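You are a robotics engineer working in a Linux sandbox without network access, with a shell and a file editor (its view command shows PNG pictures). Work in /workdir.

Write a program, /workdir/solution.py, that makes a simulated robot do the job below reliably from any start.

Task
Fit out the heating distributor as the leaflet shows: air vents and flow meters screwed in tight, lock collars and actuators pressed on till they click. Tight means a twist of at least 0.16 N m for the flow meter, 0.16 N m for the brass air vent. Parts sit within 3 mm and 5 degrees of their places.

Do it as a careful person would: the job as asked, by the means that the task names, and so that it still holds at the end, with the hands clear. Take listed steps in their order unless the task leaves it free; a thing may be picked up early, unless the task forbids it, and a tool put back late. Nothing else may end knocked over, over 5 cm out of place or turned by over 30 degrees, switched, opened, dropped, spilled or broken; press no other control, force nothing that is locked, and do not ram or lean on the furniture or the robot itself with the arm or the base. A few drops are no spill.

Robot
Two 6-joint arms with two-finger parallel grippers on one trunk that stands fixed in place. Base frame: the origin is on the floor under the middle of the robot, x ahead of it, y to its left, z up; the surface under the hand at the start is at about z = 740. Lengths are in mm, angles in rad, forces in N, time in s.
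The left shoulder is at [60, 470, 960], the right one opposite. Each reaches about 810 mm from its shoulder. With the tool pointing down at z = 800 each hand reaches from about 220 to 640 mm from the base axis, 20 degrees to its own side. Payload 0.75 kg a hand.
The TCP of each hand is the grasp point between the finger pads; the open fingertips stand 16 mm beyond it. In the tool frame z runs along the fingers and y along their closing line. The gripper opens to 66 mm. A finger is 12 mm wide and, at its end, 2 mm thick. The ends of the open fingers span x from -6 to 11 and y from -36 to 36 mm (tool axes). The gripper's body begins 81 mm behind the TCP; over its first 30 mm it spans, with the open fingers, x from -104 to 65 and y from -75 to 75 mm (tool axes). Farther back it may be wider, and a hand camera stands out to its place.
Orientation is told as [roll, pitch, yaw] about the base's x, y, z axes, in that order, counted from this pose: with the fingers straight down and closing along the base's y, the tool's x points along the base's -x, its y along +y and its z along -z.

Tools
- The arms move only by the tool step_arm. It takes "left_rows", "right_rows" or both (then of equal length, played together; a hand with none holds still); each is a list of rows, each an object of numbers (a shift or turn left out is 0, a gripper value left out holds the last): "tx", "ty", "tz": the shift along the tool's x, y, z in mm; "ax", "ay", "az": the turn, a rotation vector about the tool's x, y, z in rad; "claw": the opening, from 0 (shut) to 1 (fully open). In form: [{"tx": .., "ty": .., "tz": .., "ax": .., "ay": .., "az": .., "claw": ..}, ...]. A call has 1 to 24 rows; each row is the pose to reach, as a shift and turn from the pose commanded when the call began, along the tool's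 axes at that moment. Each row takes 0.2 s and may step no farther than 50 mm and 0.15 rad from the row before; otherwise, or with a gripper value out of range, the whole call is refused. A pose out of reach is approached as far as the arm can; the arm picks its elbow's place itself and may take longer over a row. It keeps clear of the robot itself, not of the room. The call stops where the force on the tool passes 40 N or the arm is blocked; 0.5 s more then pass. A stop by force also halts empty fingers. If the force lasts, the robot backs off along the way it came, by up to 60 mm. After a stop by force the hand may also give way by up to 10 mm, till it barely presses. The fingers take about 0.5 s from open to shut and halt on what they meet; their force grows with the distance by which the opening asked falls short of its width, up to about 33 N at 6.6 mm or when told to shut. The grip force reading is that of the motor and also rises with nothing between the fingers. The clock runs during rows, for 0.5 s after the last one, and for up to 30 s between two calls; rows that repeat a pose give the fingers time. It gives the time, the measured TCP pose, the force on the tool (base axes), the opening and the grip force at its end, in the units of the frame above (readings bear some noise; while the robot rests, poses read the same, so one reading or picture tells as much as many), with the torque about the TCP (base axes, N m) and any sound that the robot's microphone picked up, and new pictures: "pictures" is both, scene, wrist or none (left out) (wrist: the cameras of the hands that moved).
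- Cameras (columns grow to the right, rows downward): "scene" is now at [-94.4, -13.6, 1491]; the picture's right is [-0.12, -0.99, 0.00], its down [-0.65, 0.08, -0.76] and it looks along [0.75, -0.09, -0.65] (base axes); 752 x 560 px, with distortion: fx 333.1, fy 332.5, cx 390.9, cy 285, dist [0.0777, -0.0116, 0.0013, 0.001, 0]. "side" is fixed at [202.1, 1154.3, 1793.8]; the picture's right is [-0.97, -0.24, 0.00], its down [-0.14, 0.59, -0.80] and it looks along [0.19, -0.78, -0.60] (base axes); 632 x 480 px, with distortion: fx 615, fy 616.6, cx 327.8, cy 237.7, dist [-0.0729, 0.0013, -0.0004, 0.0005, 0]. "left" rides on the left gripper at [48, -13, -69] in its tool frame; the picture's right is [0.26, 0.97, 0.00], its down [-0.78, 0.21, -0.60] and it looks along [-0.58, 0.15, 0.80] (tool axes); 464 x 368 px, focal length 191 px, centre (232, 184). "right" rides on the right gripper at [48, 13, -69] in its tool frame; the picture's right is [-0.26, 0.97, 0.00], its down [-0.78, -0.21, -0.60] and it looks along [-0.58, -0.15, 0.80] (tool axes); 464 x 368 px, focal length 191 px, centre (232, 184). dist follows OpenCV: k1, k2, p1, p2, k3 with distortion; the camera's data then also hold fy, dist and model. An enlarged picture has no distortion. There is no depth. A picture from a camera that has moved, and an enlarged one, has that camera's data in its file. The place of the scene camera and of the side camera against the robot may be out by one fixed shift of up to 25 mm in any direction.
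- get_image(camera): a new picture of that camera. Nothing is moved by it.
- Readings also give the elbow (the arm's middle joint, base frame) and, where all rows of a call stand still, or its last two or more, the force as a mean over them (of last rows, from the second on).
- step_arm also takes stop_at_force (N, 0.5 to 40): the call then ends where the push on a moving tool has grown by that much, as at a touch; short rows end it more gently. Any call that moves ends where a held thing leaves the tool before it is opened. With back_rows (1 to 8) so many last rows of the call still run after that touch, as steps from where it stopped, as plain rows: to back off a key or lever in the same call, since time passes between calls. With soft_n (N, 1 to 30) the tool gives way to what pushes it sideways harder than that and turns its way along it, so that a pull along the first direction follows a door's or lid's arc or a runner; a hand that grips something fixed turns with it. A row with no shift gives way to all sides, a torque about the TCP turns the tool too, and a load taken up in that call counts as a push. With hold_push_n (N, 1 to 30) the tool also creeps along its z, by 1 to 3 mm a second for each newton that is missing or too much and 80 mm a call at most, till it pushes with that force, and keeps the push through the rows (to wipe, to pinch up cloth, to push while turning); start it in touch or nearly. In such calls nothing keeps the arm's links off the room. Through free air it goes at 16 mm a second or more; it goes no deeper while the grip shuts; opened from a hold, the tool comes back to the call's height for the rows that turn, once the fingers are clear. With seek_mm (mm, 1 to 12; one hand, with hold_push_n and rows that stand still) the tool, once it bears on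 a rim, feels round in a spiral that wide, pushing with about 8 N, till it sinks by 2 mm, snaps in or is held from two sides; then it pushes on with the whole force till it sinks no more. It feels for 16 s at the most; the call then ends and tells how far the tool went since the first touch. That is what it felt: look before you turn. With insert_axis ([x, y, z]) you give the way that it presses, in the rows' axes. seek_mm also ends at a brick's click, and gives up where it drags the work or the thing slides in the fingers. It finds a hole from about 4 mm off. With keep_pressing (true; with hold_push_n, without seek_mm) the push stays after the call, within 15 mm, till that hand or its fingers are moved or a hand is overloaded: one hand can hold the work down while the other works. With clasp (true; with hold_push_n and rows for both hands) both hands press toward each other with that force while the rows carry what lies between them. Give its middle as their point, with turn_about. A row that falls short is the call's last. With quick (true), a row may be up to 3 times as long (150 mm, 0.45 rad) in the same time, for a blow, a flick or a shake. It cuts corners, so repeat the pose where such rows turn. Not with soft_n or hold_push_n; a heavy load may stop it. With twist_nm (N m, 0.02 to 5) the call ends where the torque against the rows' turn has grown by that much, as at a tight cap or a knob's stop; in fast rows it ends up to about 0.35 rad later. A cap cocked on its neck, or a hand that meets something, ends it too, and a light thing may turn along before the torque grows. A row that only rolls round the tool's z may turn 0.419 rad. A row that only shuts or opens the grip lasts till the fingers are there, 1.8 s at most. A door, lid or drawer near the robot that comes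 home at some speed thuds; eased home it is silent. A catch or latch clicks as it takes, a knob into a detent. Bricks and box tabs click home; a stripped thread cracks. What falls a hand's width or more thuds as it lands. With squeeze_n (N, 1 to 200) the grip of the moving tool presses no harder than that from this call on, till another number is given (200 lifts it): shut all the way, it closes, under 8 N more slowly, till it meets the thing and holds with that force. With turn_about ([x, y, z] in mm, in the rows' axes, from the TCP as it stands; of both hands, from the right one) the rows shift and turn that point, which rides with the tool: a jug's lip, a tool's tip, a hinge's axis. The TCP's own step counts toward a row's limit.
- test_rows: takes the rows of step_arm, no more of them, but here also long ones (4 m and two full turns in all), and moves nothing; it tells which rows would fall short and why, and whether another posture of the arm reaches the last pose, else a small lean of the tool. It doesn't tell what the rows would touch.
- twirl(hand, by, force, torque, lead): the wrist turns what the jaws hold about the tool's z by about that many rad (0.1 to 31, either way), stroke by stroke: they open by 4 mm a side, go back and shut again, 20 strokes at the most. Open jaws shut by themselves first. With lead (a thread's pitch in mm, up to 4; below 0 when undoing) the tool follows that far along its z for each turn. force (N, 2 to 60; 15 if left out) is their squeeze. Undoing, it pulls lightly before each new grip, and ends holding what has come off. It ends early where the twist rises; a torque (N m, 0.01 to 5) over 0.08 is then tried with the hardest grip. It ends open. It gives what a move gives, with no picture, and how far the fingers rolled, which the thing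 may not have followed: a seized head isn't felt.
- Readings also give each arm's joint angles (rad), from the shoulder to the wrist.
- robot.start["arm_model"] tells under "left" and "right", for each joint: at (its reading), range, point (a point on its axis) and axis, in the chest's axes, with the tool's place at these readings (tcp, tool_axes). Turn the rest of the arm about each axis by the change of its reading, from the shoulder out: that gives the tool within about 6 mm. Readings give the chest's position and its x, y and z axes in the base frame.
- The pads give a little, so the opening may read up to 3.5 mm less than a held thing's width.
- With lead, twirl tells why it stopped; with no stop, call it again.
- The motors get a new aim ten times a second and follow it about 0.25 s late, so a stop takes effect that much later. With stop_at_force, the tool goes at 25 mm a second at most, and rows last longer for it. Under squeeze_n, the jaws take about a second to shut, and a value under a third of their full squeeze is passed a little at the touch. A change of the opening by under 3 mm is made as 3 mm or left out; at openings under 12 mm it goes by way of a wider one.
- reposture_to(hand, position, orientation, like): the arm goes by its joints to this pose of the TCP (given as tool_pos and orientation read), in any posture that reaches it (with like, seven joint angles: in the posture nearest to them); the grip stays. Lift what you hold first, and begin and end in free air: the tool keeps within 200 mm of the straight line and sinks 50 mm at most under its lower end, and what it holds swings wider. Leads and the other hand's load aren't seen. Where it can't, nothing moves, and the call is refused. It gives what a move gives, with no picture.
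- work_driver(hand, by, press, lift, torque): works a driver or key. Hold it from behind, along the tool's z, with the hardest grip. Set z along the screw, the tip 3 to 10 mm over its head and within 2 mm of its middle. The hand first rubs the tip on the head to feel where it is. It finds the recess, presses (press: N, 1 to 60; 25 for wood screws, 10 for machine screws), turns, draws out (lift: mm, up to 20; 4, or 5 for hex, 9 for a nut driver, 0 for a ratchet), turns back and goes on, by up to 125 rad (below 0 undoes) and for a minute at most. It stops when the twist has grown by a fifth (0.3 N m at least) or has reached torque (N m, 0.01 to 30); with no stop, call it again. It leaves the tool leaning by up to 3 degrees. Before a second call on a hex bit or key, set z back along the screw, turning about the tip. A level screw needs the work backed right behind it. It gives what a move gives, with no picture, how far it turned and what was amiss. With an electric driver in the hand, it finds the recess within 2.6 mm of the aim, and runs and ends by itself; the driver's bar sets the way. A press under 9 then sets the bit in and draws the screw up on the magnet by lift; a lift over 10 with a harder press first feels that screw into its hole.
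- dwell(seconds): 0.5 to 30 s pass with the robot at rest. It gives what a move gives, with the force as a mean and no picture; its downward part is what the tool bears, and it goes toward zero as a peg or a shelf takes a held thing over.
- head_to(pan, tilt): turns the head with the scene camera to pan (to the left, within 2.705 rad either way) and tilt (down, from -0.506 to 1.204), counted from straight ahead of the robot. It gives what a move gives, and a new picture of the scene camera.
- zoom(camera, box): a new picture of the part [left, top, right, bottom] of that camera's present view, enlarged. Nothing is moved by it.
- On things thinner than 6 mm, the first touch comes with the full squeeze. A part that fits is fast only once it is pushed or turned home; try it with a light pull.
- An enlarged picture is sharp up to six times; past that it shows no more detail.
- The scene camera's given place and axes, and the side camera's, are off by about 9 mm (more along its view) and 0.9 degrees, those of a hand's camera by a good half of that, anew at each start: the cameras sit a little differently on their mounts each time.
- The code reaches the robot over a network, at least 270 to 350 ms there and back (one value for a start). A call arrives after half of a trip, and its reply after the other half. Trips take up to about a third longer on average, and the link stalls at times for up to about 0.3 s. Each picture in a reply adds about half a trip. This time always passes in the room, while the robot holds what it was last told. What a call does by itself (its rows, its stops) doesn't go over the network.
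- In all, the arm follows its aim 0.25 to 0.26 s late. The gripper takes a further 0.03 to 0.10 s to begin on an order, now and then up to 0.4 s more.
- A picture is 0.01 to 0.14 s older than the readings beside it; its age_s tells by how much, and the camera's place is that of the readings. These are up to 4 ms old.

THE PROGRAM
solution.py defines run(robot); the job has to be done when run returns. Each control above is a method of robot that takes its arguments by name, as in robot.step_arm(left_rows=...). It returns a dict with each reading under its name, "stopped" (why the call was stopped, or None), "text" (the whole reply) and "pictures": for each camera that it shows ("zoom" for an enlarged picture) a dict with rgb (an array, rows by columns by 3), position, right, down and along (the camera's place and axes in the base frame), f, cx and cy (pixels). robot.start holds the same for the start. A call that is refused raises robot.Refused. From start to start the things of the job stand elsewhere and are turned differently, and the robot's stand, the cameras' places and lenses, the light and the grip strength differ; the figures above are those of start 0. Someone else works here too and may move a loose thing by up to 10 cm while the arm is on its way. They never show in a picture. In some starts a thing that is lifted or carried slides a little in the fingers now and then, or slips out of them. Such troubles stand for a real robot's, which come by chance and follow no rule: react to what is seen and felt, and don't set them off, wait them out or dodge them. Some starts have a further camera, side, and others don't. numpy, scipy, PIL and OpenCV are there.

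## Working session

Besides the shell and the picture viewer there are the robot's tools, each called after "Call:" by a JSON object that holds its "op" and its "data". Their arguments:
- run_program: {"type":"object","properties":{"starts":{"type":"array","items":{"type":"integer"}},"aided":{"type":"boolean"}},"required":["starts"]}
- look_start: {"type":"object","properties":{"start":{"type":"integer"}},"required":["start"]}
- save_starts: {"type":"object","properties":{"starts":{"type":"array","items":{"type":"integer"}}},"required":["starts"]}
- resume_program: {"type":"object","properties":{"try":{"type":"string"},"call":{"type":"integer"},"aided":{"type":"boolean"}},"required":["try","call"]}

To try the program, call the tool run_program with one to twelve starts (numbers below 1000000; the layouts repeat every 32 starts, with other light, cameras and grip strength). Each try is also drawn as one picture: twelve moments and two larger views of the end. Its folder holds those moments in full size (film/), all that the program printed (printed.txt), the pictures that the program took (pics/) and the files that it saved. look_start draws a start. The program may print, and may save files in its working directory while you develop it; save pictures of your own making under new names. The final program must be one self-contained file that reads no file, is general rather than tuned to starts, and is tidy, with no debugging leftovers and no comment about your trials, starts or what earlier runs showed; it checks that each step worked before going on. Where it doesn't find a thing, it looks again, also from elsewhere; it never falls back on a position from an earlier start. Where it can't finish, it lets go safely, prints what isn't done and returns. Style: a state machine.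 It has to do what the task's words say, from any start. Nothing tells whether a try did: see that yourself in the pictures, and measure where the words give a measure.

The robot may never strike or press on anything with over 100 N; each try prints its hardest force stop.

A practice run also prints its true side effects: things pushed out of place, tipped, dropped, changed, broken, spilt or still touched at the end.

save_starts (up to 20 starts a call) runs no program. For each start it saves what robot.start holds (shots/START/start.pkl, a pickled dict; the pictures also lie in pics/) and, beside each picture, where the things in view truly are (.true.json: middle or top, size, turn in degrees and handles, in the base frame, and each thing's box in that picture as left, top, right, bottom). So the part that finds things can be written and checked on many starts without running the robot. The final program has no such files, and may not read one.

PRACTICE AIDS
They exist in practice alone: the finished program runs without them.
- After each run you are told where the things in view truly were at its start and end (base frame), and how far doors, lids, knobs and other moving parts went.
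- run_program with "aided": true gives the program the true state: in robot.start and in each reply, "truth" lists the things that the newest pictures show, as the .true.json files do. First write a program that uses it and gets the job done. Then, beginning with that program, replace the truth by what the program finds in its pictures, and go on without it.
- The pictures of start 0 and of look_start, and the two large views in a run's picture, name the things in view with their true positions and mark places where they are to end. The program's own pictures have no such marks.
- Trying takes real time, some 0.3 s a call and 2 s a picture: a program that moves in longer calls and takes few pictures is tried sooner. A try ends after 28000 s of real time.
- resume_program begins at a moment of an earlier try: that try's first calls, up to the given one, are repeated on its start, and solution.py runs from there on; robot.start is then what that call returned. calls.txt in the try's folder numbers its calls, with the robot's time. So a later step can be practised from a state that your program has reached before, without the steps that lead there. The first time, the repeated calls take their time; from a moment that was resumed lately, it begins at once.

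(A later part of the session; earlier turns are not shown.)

Call:
{"op": "run_program", "data": {"starts": [0,1,2,3,4,5,6,7,8,9], "aided": true}}

```text
start 0: the program ran to its end; ended at 16 s after 11 calls; force stops 0; side effects: none; picture: runs/013_start0/film.png
truly, at the start (base frame, mm): brass air vent middle [624.0, 274.0, 787.0], turned -83.0 degrees; brass air vent middle [632.0, 204.0, 787.0], turned -83.0 degrees; flow meter middle [553.0, 291.0, 788.0], turned -83.0 degrees; flow meter middle [560.0, 231.0, 788.0], turned -83.0 degrees; flow meter middle [567.0, 171.0, 788.0], turned -83.0 degrees; red lock collar middle [491.0, -183.0, 753.0], turned -96.0 degrees; red lock collar middle [489.0, -335.0, 753.0], turned -123.0 degrees; red lock collar middle [386.0, -388.0, 753.0], turned -74.0 degrees; white valve actuator middle [551.0, -188.0, 767.0], turned -98.0 degrees; white valve actuator middle [545.0, -253.0, 767.0], turned -82.0 degrees; white valve actuator middle [583.0, -370.0, 767.0], turned -69.0 degrees
truly, at the end (base frame, mm): brass air vent middle [624.0, 274.0, 787.0], turned -83.0 degrees; brass air vent middle [632.0, 204.0, 787.0], turned -83.0 degrees; flow meter middle [553.0, 291.0, 788.0], turned -83.0 degrees; flow meter middle [560.0, 231.0, 788.0], turned -83.0 degrees; flow meter middle [567.0, 171.0, 788.0], turned -83.0 degrees; red lock collar middle [491.0, -183.0, 753.0], turned -96.0 degrees; red lock collar middle [489.0, -335.0, 753.0], turned -123.0 degrees; red lock collar middle [386.0, -388.0, 753.0], turned -74.0 degrees; white valve actuator middle [551.0, -188.0, 767.0], turned -98.0 degrees; white valve actuator middle [545.0, -253.0, 767.0], turned -82.0 degrees; white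 valve actuator middle [583.0, -370.0, 767.0], turned -69.0 degrees

start 1: the program ran to its end; ended at 22 s after 13 calls; force stops 0; side effects: none; picture: runs/013_start1/film.png
truly, at the start (base frame, mm): brass air vent middle [540.0, 269.0, 787.0], turned -88.0 degrees; brass air vent middle [542.0, 199.0, 787.0], turned -88.0 degrees; flow meter middle [472.0, 293.0, 788.0], turned -88.0 degrees; flow meter middle [473.0, 233.0, 788.0], turned -88.0 degrees; flow meter middle [475.0, 173.0, 788.0], turned -88.0 degrees; red lock collar middle [399.0, -250.0, 753.0], turned -108.0 degrees; red lock collar middle [477.0, -295.0, 753.0], turned -88.0 degrees; red lock collar middle [387.0, -326.0, 753.0], turned -75.0 degrees; white valve actuator middle [580.0, -190.0, 767.0], turned -94.0 degrees; white valve actuator middle [671.0, -342.0, 767.0], turned -52.0 degrees; white valve actuator middle [535.0, -387.0, 767.0], turned -91.0 degrees; drilled wooden block middle [507.0, 234.0, 751.0], turned -88.0 degrees
truly, at the end (base frame, mm): brass air vent middle [540.0, 269.0, 787.0], turned -88.0 degrees; brass air vent middle [542.0, 199.0, 787.0], turned -88.0 degrees; flow meter middle [472.0, 293.0, 788.0], turned -88.0 degrees; flow meter middle [473.0, 233.0, 788.0], turned -88.0 degrees; flow meter middle [475.0, 173.0, 788.0], turned -88.0 degrees; red lock collar middle [399.0, -250.0, 753.0], turned -108.0 degrees; red lock collar middle [477.0, -295.0, 753.0], turned -88.0 degrees; red lock collar middle [387.0, -326.0, 753.0], turned -75.0 degrees; white valve actuator middle [580.0, -190.0, 767.0], turned -94.0 degrees; white valve actuator middle [671.0, -342.0, 767.0], turned -52.0 degrees; white valve actuator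 middle [535.0, -387.0, 767.0], turned -91.0 degrees

start 2: the program ran to its end; ended at 14 s after 11 calls; force stops 0; side effects: none; picture: runs/013_start2/film.png
truly, at the start (base frame, mm): brass air vent middle [493.0, -302.0, 787.0], turned 82.0 degrees; brass air vent middle [502.0, -232.0, 787.0], turned 82.0 degrees; flow meter middle [557.0, -336.0, 788.0], turned 82.0 degrees; flow meter middle [565.0, -276.0, 788.0], turned 82.0 degrees; flow meter middle [573.0, -217.0, 788.0], turned 82.0 degrees; red lock collar middle [723.0, 195.0, 753.0], turned 70.0 degrees; red lock collar middle [577.0, 321.0, 753.0], turned 113.0 degrees; red lock collar middle [646.0, 374.0, 753.0], turned 94.0 degrees; white valve actuator middle [558.0, 164.0, 767.0], turned 117.0 degrees; white valve actuator middle [549.0, 255.0, 767.0], turned 102.0 degrees; white valve actuator middle [477.0, 314.0, 767.0], turned 81.0 degrees
truly, at the end (base frame, mm): brass air vent middle [493.0, -302.0, 787.0], turned 82.0 degrees; brass air vent middle [502.0, -232.0, 787.0], turned 82.0 degrees; flow meter middle [557.0, -336.0, 788.0], turned 82.0 degrees; flow meter middle [565.0, -276.0, 788.0], turned 82.0 degrees; flow meter middle [573.0, -217.0, 788.0], turned 82.0 degrees; red lock collar middle [723.0, 195.0, 753.0], turned 70.0 degrees; red lock collar middle [577.0, 321.0, 753.0], turned 113.0 degrees; red lock collar middle [646.0, 374.0, 753.0], turned 94.0 degrees; white valve actuator middle [558.0, 164.0, 767.0], turned 117.0 degrees; white valve actuator middle [549.0, 255.0, 767.0], turned 102.0 degrees; white valve actuator middle [477.0, 314.0, 767.0], turned 81.0 degrees

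start 3: the program ran to its end; ended at 17 s after 12 calls; force stops 0; side effects: none; picture: runs/013_start3/film.png
truly, at the start (base frame, mm): brass air vent middle [486.0, 299.0, 787.0], turned -122.0 degrees; brass air vent middle [449.0, 240.0, 787.0], turned -122.0 degrees; flow meter middle [443.0, 356.0, 788.0], turned -122.0 degrees; flow meter middle [410.0, 306.0, 788.0], turned -122.0 degrees; flow meter middle [378.0, 255.0, 788.0], turned -122.0 degrees; red lock collar middle [409.0, -261.0, 753.0], turned -87.0 degrees; red lock collar middle [463.0, -283.0, 753.0], turned -99.0 degrees; red lock collar middle [509.0, -366.0, 753.0], turned -76.0 degrees; white valve actuator middle [589.0, -198.0, 767.0], turned -86.0 degrees; white valve actuator middle [580.0, -308.0, 767.0], turned -91.0 degrees; white valve actuator middle [668.0, -337.0, 767.0], turned -79.0 degrees; drilled wooden block middle [439.0, 287.0, 751.0], turned -122.0 degrees
truly, at the end (base frame, mm): brass air vent middle [486.0, 299.0, 787.0], turned -122.0 degrees; brass air vent middle [449.0, 240.0, 787.0], turned -122.0 degrees; flow meter middle [443.0, 356.0, 788.0], turned -122.0 degrees; flow meter middle [410.0, 306.0, 788.0], turned -122.0 degrees; flow meter middle [378.0, 255.0, 788.0], turned -122.0 degrees; red lock collar middle [409.0, -261.0, 753.0], turned -87.0 degrees; red lock collar middle [463.0, -283.0, 753.0], turned -99.0 degrees; red lock collar middle [509.0, -366.0, 753.0], turned -76.0 degrees; white valve actuator middle [589.0, -198.0, 767.0], turned -86.0 degrees; white valve actuator middle [580.0, -308.0, 767.0], turned -91.0 degrees; white valve actuator middle [668.0, -337.0, 767.0], turned -79.0 degrees; drilled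 wooden block middle [439.0, 287.0, 751.0], turned -122.0 degrees

start 4: the program ran to its end; ended at 23 s after 13 calls; force stops 0; side effects: none; picture: runs/013_start4/film.png
truly, at the start (base frame, mm): brass air vent middle [487.0, 316.0, 787.0], turned -114.0 degrees; brass air vent middle [459.0, 252.0, 787.0], turned -114.0 degrees; flow meter middle [435.0, 367.0, 788.0], turned -114.0 degrees; flow meter middle [411.0, 312.0, 788.0], turned -114.0 degrees; flow meter middle [387.0, 257.0, 788.0], turned -114.0 degrees; red lock collar middle [456.0, -196.0, 753.0], turned -83.0 degrees; red lock collar middle [363.0, -232.0, 753.0], turned -124.0 degrees; red lock collar middle [413.0, -296.0, 753.0], turned -98.0 degrees; white valve actuator middle [643.0, -287.0, 767.0], turned -59.0 degrees; white valve actuator middle [554.0, -347.0, 767.0], turned -92.0 degrees; white valve actuator middle [703.0, -358.0, 767.0], turned -97.0 degrees; drilled wooden block middle [442.0, 298.0, 751.0], turned -114.0 degrees
truly, at the end (base frame, mm): brass air vent middle [487.0, 316.0, 787.0], turned -114.0 degrees; brass air vent middle [459.0, 252.0, 787.0], turned -114.0 degrees; flow meter middle [435.0, 367.0, 788.0], turned -114.0 degrees; flow meter middle [411.0, 312.0, 788.0], turned -114.0 degrees; flow meter middle [387.0, 257.0, 788.0], turned -114.0 degrees; red lock collar middle [456.0, -196.0, 753.0], turned -83.0 degrees; red lock collar middle [363.0, -232.0, 753.0], turned -124.0 degrees; red lock collar middle [413.0, -296.0, 753.0], turned -98.0 degrees; white valve actuator middle [643.0, -287.0, 767.0], turned -59.0 degrees; white valve actuator middle [554.0, -347.0, 767.0], turned -92.0 degrees; white valve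 actuator middle [703.0, -358.0, 767.0], turned -97.0 degrees; drilled wooden block middle [442.0, 298.0, 751.0], turned -114.0 degrees

start 5: the program ran to its end; ended at 21 s after 12 calls; force stops 0; side effects: none; picture: runs/013_start5/film.png
truly, at the start (base frame, mm): brass air vent middle [439.0, 260.0, 787.0], turned -88.0 degrees; brass air vent middle [441.0, 190.0, 787.0], turned -88.0 degrees; flow meter middle [370.0, 283.0, 788.0], turned -88.0 degrees; flow meter middle [372.0, 223.0, 788.0], turned -88.0 degrees; flow meter middle [374.0, 163.0, 788.0], turned -88.0 degrees; red lock collar middle [507.0, -218.0, 753.0], turned -69.0 degrees; red lock collar middle [464.0, -321.0, 753.0], turned -74.0 degrees; red lock collar middle [417.0, -392.0, 753.0], turned -76.0 degrees; white valve actuator middle [451.0, -150.0, 767.0], turned -92.0 degrees; white valve actuator middle [542.0, -321.0, 767.0], turned -112.0 degrees; white valve actuator middle [664.0, -390.0, 767.0], turned -113.0 degrees; drilled wooden block middle [406.0, 224.0, 751.0], turned -88.0 degrees
truly, at the end (base frame, mm): brass air vent middle [439.0, 260.0, 787.0], turned -88.0 degrees; brass air vent middle [441.0, 190.0, 787.0], turned -88.0 degrees; flow meter middle [370.0, 283.0, 788.0], turned -88.0 degrees; flow meter middle [372.0, 223.0, 788.0], turned -88.0 degrees; flow meter middle [374.0, 163.0, 788.0], turned -88.0 degrees; red lock collar middle [507.0, -218.0, 753.0], turned -69.0 degrees; red lock collar middle [464.0, -321.0, 753.0], turned -74.0 degrees; red lock collar middle [417.0, -392.0, 753.0], turned -76.0 degrees; white valve actuator middle [451.0, -150.0, 767.0], turned -92.0 degrees; white valve actuator middle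 [542.0, -321.0, 767.0], turned -112.0 degrees; white valve actuator middle [664.0, -390.0, 767.0], turned -113.0 degrees

start 6: the program ran to its end; ended at 22 s after 13 calls; force stops 0; side effects: none; picture: runs/013_start6/film.png
truly, at the start (base frame, mm): brass air vent middle [473.0, 266.0, 787.0], turned -110.0 degrees; brass air vent middle [448.0, 201.0, 787.0], turned -110.0 degrees; flow meter middle [418.0, 314.0, 788.0], turned -110.0 degrees; flow meter middle [397.0, 257.0, 788.0], turned -110.0 degrees; flow meter middle [376.0, 201.0, 788.0], turned -110.0 degrees; red lock collar middle [480.0, -249.0, 753.0], turned -90.0 degrees; red lock collar middle [423.0, -280.0, 753.0], turned -70.0 degrees; red lock collar middle [369.0, -367.0, 753.0], turned -84.0 degrees; white valve actuator middle [606.0, -222.0, 767.0], turned -124.0 degrees; white valve actuator middle [540.0, -318.0, 767.0], turned -77.0 degrees; white valve actuator middle [566.0, -428.0, 767.0], turned -109.0 degrees; drilled wooden block middle [429.0, 245.0, 751.0], turned -110.0 degrees
truly, at the end (base frame, mm): brass air vent middle [473.0, 266.0, 787.0], turned -110.0 degrees; brass air vent middle [448.0, 201.0, 787.0], turned -110.0 degrees; flow meter middle [418.0, 314.0, 788.0], turned -110.0 degrees; flow meter middle [397.0, 257.0, 788.0], turned -110.0 degrees; flow meter middle [376.0, 201.0, 788.0], turned -110.0 degrees; red lock collar middle [480.0, -249.0, 753.0], turned -90.0 degrees; red lock collar middle [423.0, -280.0, 753.0], turned -70.0 degrees; red lock collar middle [369.0, -367.0, 753.0], turned -84.0 degrees; white valve actuator middle [606.0, -222.0, 767.0], turned -124.0 degrees; white valve actuator middle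 [540.0, -318.0, 767.0], turned -77.0 degrees; white valve actuator middle [566.0, -428.0, 767.0], turned -109.0 degrees

start 7: the program ran to its end; ended at 22 s after 13 calls; force stops 0; side effects: none; picture: runs/013_start7/film.png
truly, at the start (base frame, mm): brass air vent middle [483.0, 251.0, 787.0], turned -78.0 degrees; brass air vent middle [498.0, 182.0, 787.0], turned -78.0 degrees; flow meter middle [411.0, 260.0, 788.0], turned -78.0 degrees; flow meter middle [424.0, 202.0, 788.0], turned -78.0 degrees; flow meter middle [437.0, 143.0, 788.0], turned -78.0 degrees; red lock collar middle [429.0, -193.0, 753.0], turned -77.0 degrees; red lock collar middle [481.0, -315.0, 753.0], turned -119.0 degrees; red lock collar middle [461.0, -378.0, 753.0], turned -120.0 degrees; white valve actuator middle [566.0, -274.0, 767.0], turned -109.0 degrees; white valve actuator middle [669.0, -223.0, 767.0], turned -122.0 degrees; white valve actuator middle [639.0, -379.0, 767.0], turned -69.0 degrees; drilled wooden block middle [458.0, 209.0, 751.0], turned -78.0 degrees
truly, at the end (base frame, mm): brass air vent middle [483.0, 251.0, 787.0], turned -78.0 degrees; brass air vent middle [498.0, 182.0, 787.0], turned -78.0 degrees; flow meter middle [411.0, 260.0, 788.0], turned -78.0 degrees; flow meter middle [424.0, 202.0, 788.0], turned -78.0 degrees; flow meter middle [437.0, 143.0, 788.0], turned -78.0 degrees; red lock collar middle [429.0, -193.0, 753.0], turned -77.0 degrees; red lock collar middle [481.0, -315.0, 753.0], turned -119.0 degrees; red lock collar middle [461.0, -378.0, 753.0], turned -120.0 degrees; white valve actuator middle [566.0, -274.0, 767.0], turned -109.0 degrees; white valve actuator middle [669.0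, -223.0, 767.0], turned -122.0 degrees; white valve actuator middle [639.0, -379.0, 767.0], turned -69.0 degrees

start 8: the program ran to its end; ended at 17 s after 12 calls; force stops 0; side effects: none; picture: runs/013_start8/film.png
truly, at the start (base frame, mm): brass air vent middle [565.0, 276.0, 787.0], turned -78.0 degrees; brass air vent middle [579.0, 208.0, 787.0], turned -78.0 degrees; flow meter middle [493.0, 287.0, 788.0], turned -78.0 degrees; flow meter middle [506.0, 228.0, 788.0], turned -78.0 degrees; flow meter middle [518.0, 169.0, 788.0], turned -78.0 degrees; red lock collar middle [428.0, -144.0, 753.0], turned -98.0 degrees; red lock collar middle [532.0, -286.0, 753.0], turned -127.0 degrees; red lock collar middle [431.0, -388.0, 753.0], turned -90.0 degrees; white valve actuator middle [605.0, -249.0, 767.0], turned -85.0 degrees; white valve actuator middle [635.0, -347.0, 767.0], turned -78.0 degrees; white valve actuator middle [548.0, -415.0, 767.0], turned -99.0 degrees
truly, at the end (base frame, mm): brass air vent middle [565.0, 276.0, 787.0], turned -78.0 degrees; brass air vent middle [579.0, 208.0, 787.0], turned -78.0 degrees; flow meter middle [493.0, 287.0, 788.0], turned -78.0 degrees; flow meter middle [506.0, 228.0, 788.0], turned -78.0 degrees; flow meter middle [518.0, 169.0, 788.0], turned -78.0 degrees; red lock collar middle [428.0, -144.0, 753.0], turned -98.0 degrees; red lock collar middle [532.0, -286.0, 753.0], turned -127.0 degrees; red lock collar middle [431.0, -388.0, 753.0], turned -90.0 degrees; white valve actuator middle [605.0, -249.0, 767.0], turned -85.0 degrees; white valve actuator middle [635.0, -347.0, 767.0], turned -78.0 degrees; white valve actuator middle [548.0, -415.0, 767.0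], turned -99.0 degrees

start 9: the program ran to its end; ended at 18 s after 12 calls; force stops 0; side effects: none; picture: runs/013_start9/film.png
truly, at the start (base frame, mm): brass air vent middle [665.0, 314.0, 787.0], turned -73.0 degrees; brass air vent middle [685.0, 247.0, 787.0], turned -73.0 degrees; flow meter middle [592.0, 318.0, 788.0], turned -73.0 degrees; flow meter middle [610.0, 261.0, 788.0], turned -73.0 degrees; flow meter middle [627.0, 203.0, 788.0], turned -73.0 degrees; red lock collar middle [426.0, -242.0, 753.0], turned -108.0 degrees; red lock collar middle [488.0, -338.0, 753.0], turned -102.0 degrees; red lock collar middle [424.0, -341.0, 753.0], turned -78.0 degrees; white valve actuator middle [588.0, -261.0, 767.0], turned -125.0 degrees; white valve actuator middle [606.0, -338.0, 767.0], turned -65.0 degrees; white valve actuator middle [551.0, -463.0, 767.0], turned -82.0 degrees
truly, at the end (base frame, mm): brass air vent middle [665.0, 314.0, 787.0], turned -73.0 degrees; brass air vent middle [685.0, 247.0, 787.0], turned -73.0 degrees; flow meter middle [592.0, 318.0, 788.0], turned -73.0 degrees; flow meter middle [610.0, 261.0, 788.0], turned -73.0 degrees; flow meter middle [627.0, 203.0, 788.0], turned -73.0 degrees; red lock collar middle [426.0, -242.0, 753.0], turned -108.0 degrees; red lock collar middle [488.0, -338.0, 753.0], turned -102.0 degrees; red lock collar middle [424.0, -341.0, 753.0], turned -78.0 degrees; white valve actuator middle [588.0, -261.0, 767.0], turned -125.0 degrees; white valve actuator middle [606.0, -338.0, 767.0], turned -65.0 degrees; white valve actuator middle [551.0, -463.0, 767.0], turned -82.0 degrees
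```

```bash
cd /workdir; ls; ls dev; cat dev/mk.sh; cat dev/p0_base.py dev/p1_solid.py
```

```text
dev
geo.py
m.png
m1.png
m2.png
m3.png
m9.png
mont.py
pics
runs
shots
solution.py
st1.py
start0
a1.py
a1_1.pkl
a1_1.txt
a1_3.pkl
a1_3.txt
a1_9.pkl
a1_9.txt
a2.py
c1.pkl
c1.py
c2.pkl
c2.py
c3.py
c4.py
c5.py
cal.py
dm.py
dv.py
e0.py
e1.py
e2.py
e3.py
e4.py
e5.py
e6.py
e7.py
e8.py
e9.py
k1.py
k2.py
k3.py
k4.py
k5.py
k6.py
lg.py
lib0.py
lib1.py
lib2.py
mk.sh
p0_base.py
p1_solid.py
p2_vision.py
p3_kin.py
p4_model.py
p5_arm.py
prof.py
sh.py
v.pkl
#!/bin/bash
cd /workdir/dev; cat "$@" > ../solution.py
import itertools
from dataclasses import dataclass, field

import cv2
import numpy as np
from scipy.spatial import ConvexHull
from scipy.spatial.transform import Rotation

# ---------------------------------------------------------------------------
# Poses (4 x 4 matrices; mm and rad)
# ---------------------------------------------------------------------------

UP = np.array([0.0, 0.0, 1.0])


def rot(vector):
    return cv2.Rodrigues(np.asarray(vector, float))[0]


def rotvec(matrix):
    return Rotation.from_matrix(matrix).as_rotvec()


def frame(position=(0, 0, 0), axes=np.eye(3)):
    pose = np.eye(4)
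    pose[:3, :3], pose[:3, 3] = axes, position
    return pose


def inv(pose):
    return frame(-pose[:3, :3].T @ pose[:3, 3], pose[:3, :3].T)


def apply(pose, points):
    return np.asarray(points, float) @ pose[:3, :3].T + pose[:3, 3]


def nudge(pose, step, pivot=None):
    """The pose shifted by step[:3] and turned by step[3:] about the pivot (its origin by default)."""
    pivot = pose[:3, 3] if pivot is None else pivot
    turn = rot(step[3:])
    return frame(pivot + step[:3] + turn @ (pose[:3, 3] - pivot), turn @ pose[:3, :3])


def gap(pose, goal):
    """The step that nudges pose onto goal."""
    return np.r_[goal[:3, 3] - pose[:3, 3], rotvec(goal[:3, :3] @ pose[:3, :3].T)]


def raised(pose, height):
    return frame(UP * height) @ pose


def norm(vectors):
    return np.linalg.norm(vectors, axis=-1)


def unit(vectors):
    return vectors / np.maximum(norm(vectors), 1e-9)[..., None]


# ---------------------------------------------------------------------------
# Solids: every thing is modelled as a list of convex pieces
# ---------------------------------------------------------------------------

# How a material looks: darkness, yellowness, redness.
LOOKS = {
    "unknown": (0, 0.05, 0), "steel": (0, 0, 0), "white": (-0.1, 0, 0), "glass": (0, 0.05, 0.05),
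    "brass": (0, 0.65, 0.15), "wood": (0, 0.45, 0.25), "red": (0.2, 0.55, 1.1), "blue": (0.1, -0.8, -0.35),
    "grey": (0.7, 0, 0), "black": (1.0, 0, 0), "hole": (1.2, 0.4, 0.15),
}


class Solid:
    """The convex hull of some points. Its edges count with `weight` in a fit (0: it only hides things)."""

    def __init__(self, points, material, weight=1.0):
        hull = ConvexHull(points)
        self.points = hull.points[hull.vertices]
        self.look, self.weight = np.array(LOOKS[material], float), weight
        self.planes = np.unique(hull.equations.round(6), axis=0)
        self.centre = (self.points.min(0) + self.points.max(0)) / 2
        self.radius = norm(self.points - self.centre).max()
        face, corner = np.nonzero(hull.neighbors > np.arange(len(hull.neighbors))[:, None])
        normals = hull.equations[np.c_[face, hull.neighbors[face, corner]], :3]
        ends = hull.points[hull.simplices[face[:, None], (corner[:, None] + [1, 2]) % 3]]
        bend = (normals[:, 0] * normals[:, 1]).sum(1)
        real = bend < 0.9999
        self.ends, self.normals, self.sharp = ends[real], normals[real], bend[real] < 0.85

    def entry(self, eye, rays):
        """How far each unit ray from the eye runs before it enters the solid (inf where it misses)."""
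        distance = np.full(len(rays), np.inf)
        offset = self.centre - eye
        near = np.flatnonzero(offset @ offset - (rays @ offset) ** 2 < self.radius ** 2)
        slope = rays[near] @ self.planes[:, :3].T
        cross = -(self.planes[:, :3] @ eye + self.planes[:, 3]) / np.where(slope == 0, 1e-12, slope)
        enter = np.where(slope < 0, cross, -np.inf).max(1)
        leave = np.where(slope >= 0, cross, np.inf).min(1)
        distance[near] = np.where((enter < leave) & (enter > 0), enter, np.inf)
        return distance

    def outline(self, eye):
        """The edges that can show from the eye: the contour and the sharp creases."""
        facing = (self.normals * (eye - self.ends[:, :1])).sum(2) > 0
        return self.ends[(facing[:, 0] != facing[:, 1]) | (self.sharp & facing.any(1))]


def turned(profile, at=(0, 0, 0), sides=36, phase=0.0):
    """The points of a body of revolution about z; the profile is a list of (radius, height)."""
    angles = phase + np.arange(sides) * 2 * np.pi / sides
    return np.array([(r * np.cos(a), r * np.sin(a), h) for r, h in profile for a in angles]) + at


def rod(radius, low, high, at=(0, 0, 0), **options):
    return turned([(radius, low), (radius, high)], at, **options)


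def box(xs, ys, zs):
    return np.array(list(itertools.product(xs, ys, zs)), float)


def along_y(points, x, z):
    """Lays points that were built along z down along y."""
    return points[:, [0, 2, 1]] + (x, 0, z)


def rounded(half_width, half_height, corner, low, high):
    """A bar along z with rounded long edges."""
    angles = np.arange(7) * np.pi / 12
    return np.array([(sx * (half_width - corner + corner * np.cos(a)), sy * (half_height - corner + corner * np.sin(a)), h)
                     for sx in (-1, 1) for sy in (-1, 1) for a in angles for h in (low, high)])
```

```bash
cd /workdir/dev; cat p2_vision.py p3_kin.py p4_model.py
```

```text
# ---------------------------------------------------------------------------
# Vision: fitting the edges of a model to a picture
# ---------------------------------------------------------------------------

def sample(image, pixels):
    """The image's colours at pixel positions of any shape."""
    flat = pixels.reshape(-1, 2).astype(np.float32)
    padded = np.resize(flat, (len(flat) // 1000 + 1, 1000, 2))
    values = cv2.remap(image, padded, None, cv2.INTER_LINEAR, borderMode=cv2.BORDER_REPLICATE)
    return values.reshape(-1, 3)[:len(flat)].reshape(*pixels.shape[:-1], 3)


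def look_of(rgb):
    """Darkness, yellowness and redness, as in LOOKS."""
    red, green, blue = np.moveaxis(rgb, -1, 0)
    level = (red + green + blue) / 3 + 12
    return np.stack([-np.log(level / 160), ((red + green) / 2 - blue) / level, (red - green) / level], -1)


class Picture:
    """A picture without distortion, and the camera's pose as the robot gives it."""

    def __init__(self, data):
        self.focal = np.array([data["f"], data.get("fy", data["f"])], float)
        self.centre = np.array([data["cx"], data["cy"]], float) - 0.5
        rgb = np.asarray(data["rgb"])
        if data.get("dist") is not None:
            matrix = np.r_[np.c_[np.diag(self.focal), self.centre], [UP]]
            rgb = cv2.undistort(rgb, matrix, np.array(data["dist"], float))
        self.rgb = rgb.astype(np.float32)
        self.smooth = cv2.GaussianBlur(self.rgb, (0, 0), 0.7)
        self.size = np.array(rgb.shape[1::-1])
        axes = np.array([data["right"], data["down"], data["along"]], float).T
        self.given = frame(data["position"], Rotation.from_matrix(axes).as_matrix())

    def project(self, points):
        return points[..., :2] / np.maximum(points[..., 2:], 1.0) * self.focal + self.centre

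    def rays(self, pixels):
        flat = (pixels - self.centre) / self.focal
        return unit(np.concatenate([flat, np.ones_like(flat[..., :1])], -1))

    def shows(self, pixels, border=3):
        return ((pixels > border) & (pixels < self.size - 1 - border)).all(-1)


def cast(bodies, rays):
    """Distance to, and look of, what each ray meets first; bodies are (solids, pose in the camera's frame)."""
    distance, look = np.full(len(rays), np.inf), np.tile(LOOKS["unknown"], (len(rays), 1))
    for solids, pose in bodies:
        eye, local = inv(pose)[:3, 3], rays @ pose[:3, :3]
        for solid in solids:
            entry = solid.entry(eye, local)
            nearer = entry < distance
            distance[nearer], look[nearer] = entry[nearer], solid.look
    return distance, look


class Edges:
    """Points on the visible edges of some solids, with the change of look expected across each."""

    def __init__(self, picture, solids, pose, others=(), spacing=5.0):
        self.picture = picture
        eye = inv(pose)[:3, 3]
        outlines = [(solid.outline(eye), solid.weight) for solid in solids if solid.weight]
        ends = np.concatenate([outline for outline, _ in outlines])
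        weight = np.concatenate([np.full(len(outline), w) for outline, w in outlines])
        seen = apply(pose, ends)
        length = np.minimum(norm(np.diff(picture.project(seen), axis=1))[:, 0], 1500) * (seen[..., 2].max(1) > 20)
        total = np.cumsum(length)
        marks = np.arange(spacing / 2, total[-1], spacing)
        edge = np.searchsorted(total, marks)
        span = ends[edge, 1] - ends[edge, 0]
        points = ends[edge, 1] - span * ((total[edge] - marks) / length[edge])[:, None]
        seen = apply(pose, points)
        keep = picture.shows(picture.project(seen)) & (seen[:, 2] > 20)
        self.points, self.tangents, self.weight = points[keep], unit(span[keep]), weight[edge][keep]
        pixels, normals, seen = self.place(pose)
        distance, look = cast([(solids, pose), *others], picture.rays(np.r_[pixels + 0.7 * normals, pixels - 0.7 * normals]))
        distance, look = distance.reshape(2, -1), look.reshape(2, -1, 3)
        slack = 1.0 + 4.0 * norm(seen) / picture.focal[0]
        keep = (distance.min(0) > norm(seen) - 3 * slack) & (distance.max(0) > norm(seen) - slack)
        self.points, self.tangents, self.weight = self.points[keep], self.tangents[keep], self.weight[keep]
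        change = (look[0] - look[1])[keep]
        self.plain = norm(change) < 0.25
        self.change = unit(change)
        self.weight = self.weight * np.where(self.plain, 0.5 * (look[0, keep, 0] < 0.5), 1.0)

    def place(self, pose):
        """Pixels, edge normals in the picture, and points in the camera's frame."""
        seen = apply(pose, self.points)
        pixels = self.picture.project(seen)
        along = unit(self.picture.project(seen + 0.05 * self.tangents @ pose[:3, :3].T) - pixels)
        return pixels, along[:, ::-1] * (-1, 1), seen

    def agreement(self, step):
        """From 0 to 1: how well a step in look (samples by anything by 3) is the expected one."""
        signed = (step * self.change[:, None]).sum(-1)
        return np.clip(np.where(self.plain[:, None], norm(step) * 2.5, signed * 3.0), 0, 1)

    def scores(self, points, normals, blur):
        """The mean agreement for each of many placings (samples by placings by 3) of these edges."""
        looks = cv2.GaussianBlur(look_of(self.picture.rgb), (0, 0), blur)
        pixels = self.picture.project(points)
        step = sample(looks, pixels + 1.2 * blur * normals) - sample(looks, pixels - 1.2 * blur * normals)
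        weight = self.weight * np.where(self.plain, 0.3, 1.0)
        return weight @ (self.agreement(step) * self.picture.shows(pixels, 0)) / max(weight.sum(), 1e-9)

    def probe(self, pose, reach):
        """Finds the picture's edges across each sample: their offsets (px) and how well each agrees."""
        self.pixels, self.normals, _ = self.place(pose)
        steps = np.arange(-reach - 2, reach + 2.1, 0.5)
        line = self.pixels[:, None] + steps[:, None] * self.normals[:, None]
        side = self.normals[:, None, ::-1] * (-1.5, 1.5)
        colours = sum(sample(self.picture.smooth, line + k * side) for k in (-1, 0, 1)) / 3
        slope = norm(colours[:, 2:] - colours[:, :-2])
        before, here, after = slope[:, 2:-4], slope[:, 3:-3], slope[:, 4:-2]
        peak = (here > before) & (here >= after) & (here > 3)
        self.offsets = steps[4:-4] + peak * 0.25 * (after - before) / np.maximum(2 * here - before - after, 1e-6)
        looks = look_of(colours)
        sharpness = here / (here + 0.25 * slope.max(1, keepdims=True) + 3)
        self.quality = peak * sharpness * self.agreement(looks[:, 8:] - looks[:, :-8])

    def residuals(self, pose, spread):
        """For each sample: the offset to its likeliest edge (px), and how much that edge is believed."""
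        moved = ((self.picture.project(apply(pose, self.points)) - self.pixels) * self.normals).sum(1)
        offsets = self.offsets - moved[:, None]
        belief = self.quality * np.exp(-0.5 * (offsets / spread) ** 2)
        best = np.arange(len(belief)), belief.argmax(1)
        return offsets[best], belief[best]

    def jacobian(self, pose, pivot):
        """The samples' motion across their edges (px) for a nudge of the pose about the pivot."""
        seen = apply(pose, self.points)
        pull = self.normals * self.picture.focal / seen[:, 2:]
        pull = np.c_[pull, -(pull * seen[:, :2]).sum(1) / seen[:, 2]]
        return np.c_[pull, np.cross(seen - pivot, pull)]


@dataclass
class Fit:
    pose: np.ndarray          # of the model, in the camera's frame
    score: float              # share of the model's edges that the pictures bear out
    count: int                # edge samples in view
    information: np.ndarray   # what the pictures tell about a nudge about the pivot


def fit(pictures, solids, pose, pivot, prior, others=(), reach=8.0, start=None):
    """Fits a model to pictures taken from one place.

    The pose, and the pivot about which the covariance `prior` of its nudge holds, are in the camera's frame.
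    `reach` is how far (px of the first picture) its edges may lie from where the start puts them.
    """
    stiffness = np.linalg.inv(prior)
    held, current = apply(inv(pose), pivot), pose if start is None else start
    for spreads in (np.geomspace(reach / 2, 1.5, 7), np.geomspace(2.0, 1.0, 4), (1.0, 0.8, 0.8)):
        views = [Edges(picture, solids, current, others) for picture in pictures]
        views = [view for view in views if len(view.points) > 5]
        if not views:
            return Fit(pose, 0.0, 0, np.zeros((6, 6)))
        zooms = [np.sqrt(view.picture.focal[0] / pictures[0].focal[0]) for view in views]
        for view, zoom in zip(views, zooms):
            view.probe(current, np.ceil(2 * spreads[0] * zoom) + 1)
        for spread in spreads:
            centre = apply(current, held)
            information, pull, support = np.zeros((6, 6)), np.zeros(6), 0.0
            for view, zoom in zip(views, zooms):
                offset, belief = view.residuals(current, spread * zoom)
                rows = view.jacobian(current, centre)
                weighted = rows.T * (view.weight * belief / (spread * zoom) ** 2)
                information, pull = information + weighted @ rows, pull + weighted @ offset
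                support += view.weight @ belief
            drift = np.r_[centre - pivot, gap(pose, current)[3:]]
            current = nudge(current, np.linalg.solve(information + stiffness, pull - stiffness @ drift), centre)
    return Fit(current, support / sum(view.weight.sum() for view in views),
               sum(len(view.points) for view in views), information)


def search(pictures, solids, pose, pivot, prior, others=(), tries=1500, keep=4):
    """Like fit, for a pose that may be far off: tries many nudges drawn from the prior first."""
    edges = Edges(pictures[0], solids, pose, others)
    edges = Edges(pictures[0], solids, pose, others, spacing=max(3.0, len(edges.points) / 50))
    if len(edges.points) < 10:
        return Fit(pose, 0.0, 0, np.zeros((6, 6)))
    random = np.random.default_rng(0)
    _, normals, seen = edges.place(pose)
    root, stiffness = np.linalg.cholesky(prior), np.linalg.inv(prior)
    steps = np.zeros((1, 6))
    for scale, blur in ((1.2, 4.0), (0.4, 3.0), (0.15, 2.0)):
        steps = np.r_[steps, np.resize(steps, (tries, 6)) + scale * random.normal(size=(tries, 6)) @ root.T]
        points = np.einsum("kij,nj->nki", Rotation.from_rotvec(steps[:, 3:]).as_matrix(), seen - pivot)
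        points += pivot + steps[:, :3]
        merit = edges.scores(points, normals[:, None], blur) - 0.002 * ((steps @ stiffness) * steps).sum(1)
        order = np.argsort(-merit)[:300]
        pixels, chosen = pictures[0].project(points[:, order]), []
        for k in range(len(order)):
            if len(chosen) < 20 and all(norm(pixels[:, k] - pixels[:, j]).mean() > 1.5 * blur for j in chosen):
                chosen.append(k)
        steps = steps[order[chosen]]
    fits = [fit(pictures, solids, pose, pivot, prior, others, start=nudge(pose, step, pivot)) for step in steps[:keep]]
    return max(fits, key=lambda found: found.score * min(1.0, found.count / max(f.count for f in fits) + 0.2))


def spread_of(shift, turn, axes=np.eye(3)):
    """A covariance of nudges from deviations along (mm) and about (degrees) the given axes."""
    both = np.kron(np.eye(2), axes)
    return both @ np.diag(np.r_[np.ones(3) * shift, np.radians(np.ones(3) * turn)] ** 2) @ both.T


# ---------------------------------------------------------------------------
# The arms' kinematics
# ---------------------------------------------------------------------------

HANDS = ("left", "right")
SHOULDER = {"left": np.array([60.0, 470.0, 960.0]), "right": np.array([60.0, -470.0, 960.0])}
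UPPER_ARM, FOREARM, TOOL_LENGTH = 305.85, 300.0, 199.7
DOWN = np.diag([-1.0, 1.0, -1.0])


def aim(heading, tilt):
    """Tool axes with the fingers leaning `tilt` from straight down toward `heading`, closing level."""
    return rot(UP * heading) @ rot((0, -tilt, 0)) @ DOWN


def forward(hand, joints):
    """The tool's pose, and a point on and the direction of each joint's axis.

    The joints are: turn of the base, dip of the upper arm, bend of the elbow, forearm roll, wrist bend, tool roll.
    """
    pose, points, axes = frame(SHOULDER[hand]), [], []
    for angle, axis, link in zip(joints, (2, 1, 1, 0, 1, 0), (0, UPPER_ARM, FOREARM, 0, 0, TOOL_LENGTH)):
        points.append(pose[:3, 3])
        axes.append(pose[:3, axis])
        pose = pose @ frame(axes=rot(np.eye(3)[axis] * angle)) @ frame((link, 0, 0))
    return pose @ frame(axes=rot((0, np.pi / 2, 0))), np.array(points), np.array(axes)


def jacobian(hand, joints):
    """The tool's nudge for a unit turn of each joint, as columns."""
    pose, points, axes = forward(hand, joints)
    return np.c_[np.cross(axes, pose[:3, 3] - points), axes].T


def inverse(hand, pose):
    """The joints (elbow up, wrist bent down) for a pose; the arm is stretched toward one out of reach."""
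    wrist = pose[:3, 3] - TOOL_LENGTH * pose[:3, 2] - SHOULDER[hand]
    bend = np.arccos(np.clip((wrist @ wrist - UPPER_ARM ** 2 - FOREARM ** 2) / (2 * UPPER_ARM * FOREARM), -1, 1))
    turn = np.arctan2(wrist[1], wrist[0])
    dip = -np.arctan2(wrist[2], norm(wrist[:2])) - np.arctan2(FOREARM * np.sin(bend), UPPER_ARM + FOREARM * np.cos(bend))
    hand_axes = (rot(UP * turn) @ rot((0, dip + bend, 0))).T @ pose[:3, :3] @ rot((0, -np.pi / 2, 0))
    return np.array([turn, dip, bend, np.arctan2(hand_axes[1, 0], -hand_axes[2, 0]),
                     np.arccos(np.clip(hand_axes[0, 0], -1, 1)), np.arctan2(hand_axes[0, 1], hand_axes[0, 2])])


# ---------------------------------------------------------------------------
# Models: the distributor, the parts and the gripper
# ---------------------------------------------------------------------------

TABLE = 740.0
PORT_TOP, VALVE_TOP = 80.7, 83.0


def distributor_solids():
    """The bare distributor. Its origin is on the table; x points to the blue bar and y to the caps."""
    solids, middle = [], 52.2
    for x, colour in ((-50, "red"), (50, "blue")):
        solids += [Solid(along_y(rounded(16.3, 15.5, 4, -143, 102), x, middle), "brass"),
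                   Solid(along_y(turned([(16.85, 121), (16.85, 134.7), (15.5, 137.9), (12.4, 139.2)]), x, middle), colour),
                   Solid(along_y(rod(21, 104.7, 121, sides=6), x, middle), "brass"),
                   Solid(along_y(rod(15, -153.7, -145, sides=6), x, middle), "brass"),
                   Solid(rod(13.45, 67.7, PORT_TOP, (x, -121.7, 0)), "brass"),
                   Solid(rod(8.9, PORT_TOP, PORT_TOP + 0.05, (x, -121.7, 0)), "hole")]
        for y in (87.9, -90.9):
            solids += [Solid(along_y(rounded(16.8, 16, 4.5, y - 5.5, y + 5.5), x, middle), "steel"),
                       Solid(box((x - 14.2, x + 14.2), (y - 11.6, y + 11.6), (2, 35.7)), "steel", 0.3)]
        for y in (55, 0, -55):
            solids.append(Solid(rod(12.2, 12.9, 24.9, (x, y, 0)), "brass"))
            if colour == "red":
                solids += [Solid(rod(13.1, 67.7, PORT_TOP, (x, y, 0)), "brass"),
                           Solid(rod(10.6, PORT_TOP, PORT_TOP + 0.05, (x, y, 0)), "hole")]
            else:
                solids.append(Solid(turned([(15.05, 67.7), (15.05, VALVE_TOP - 2), (13.05, VALVE_TOP)], (x, y, 0)), "steel"))
    return solids + [Solid(box((-97.2, 97.2), (y - 11.5, y + 11.5), (0, 2)), "steel") for y in (87.9, -90.9)]


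def finger_solids(opening):
    """Both fingers, in the tool's frame."""
    solids = []
    for side in (-1, 1):
        tip, middle, knee, root = (box(xs, side * (opening / 2 + np.array(ys)), (z,)) for xs, ys, z in (
            ((-2, 8), (0.2, 1.85), 16), ((-19.6, 18.2), (5, 23.3), -34), ((-29, 31), (6.8, 28), -56), ((-21, 22), (7.3, 28), -80)))
        solids += [Solid(np.r_[tip, middle], "black"), Solid(np.r_[middle, knee, root], "black", 0)]
    return solids


DISTRIBUTOR = distributor_solids()


@dataclass
class Kind:
    """A kind of part. Heights count from its foot."""
    name: str
    solids: list
    radius: float
    height: float
    grip_radius: float


VENT = Kind("air vent", [Solid(rod(8.3, 0, 11), "brass"), Solid(rod(10.5, 11, 21.9, sides=12), "brass", 0),
                         Solid(turned([(16.2, 21.9), (16.2, 59.5), (4.4, 62)]), "brass"), Solid(rod(4.4, 62, 70.3), "black")],
            16.2, 72, 16.2)
METER = Kind("flow meter", [Solid(rod(10, 0, 10.6), "brass"), Solid(rod(12.9, 10.6, 27.5), "black"),
                            Solid(turned([(6.9, 27.5), (6.9, 69), (3.5, 74)]), "glass", 0.5)],
             12.9, 74, 12.9)
COLLAR = Kind("lock collar", [Solid(rod(17.3, 0, 25.5), "red"), Solid(rod(7.5, 25.5, 25.55), "hole")], 17.3, 25.5, 17.3)
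ACTUATOR = Kind("actuator", [Solid(rod(19.8, 0, 9.7), "grey"), Solid(turned([(21.2, 9.7), (21.2, 48.8), (19.5, 51.5)]), "white"),
                             Solid(rod(10.7, 51.5, 54.2), "blue")], 21.2, 54.2, 21.2)
```

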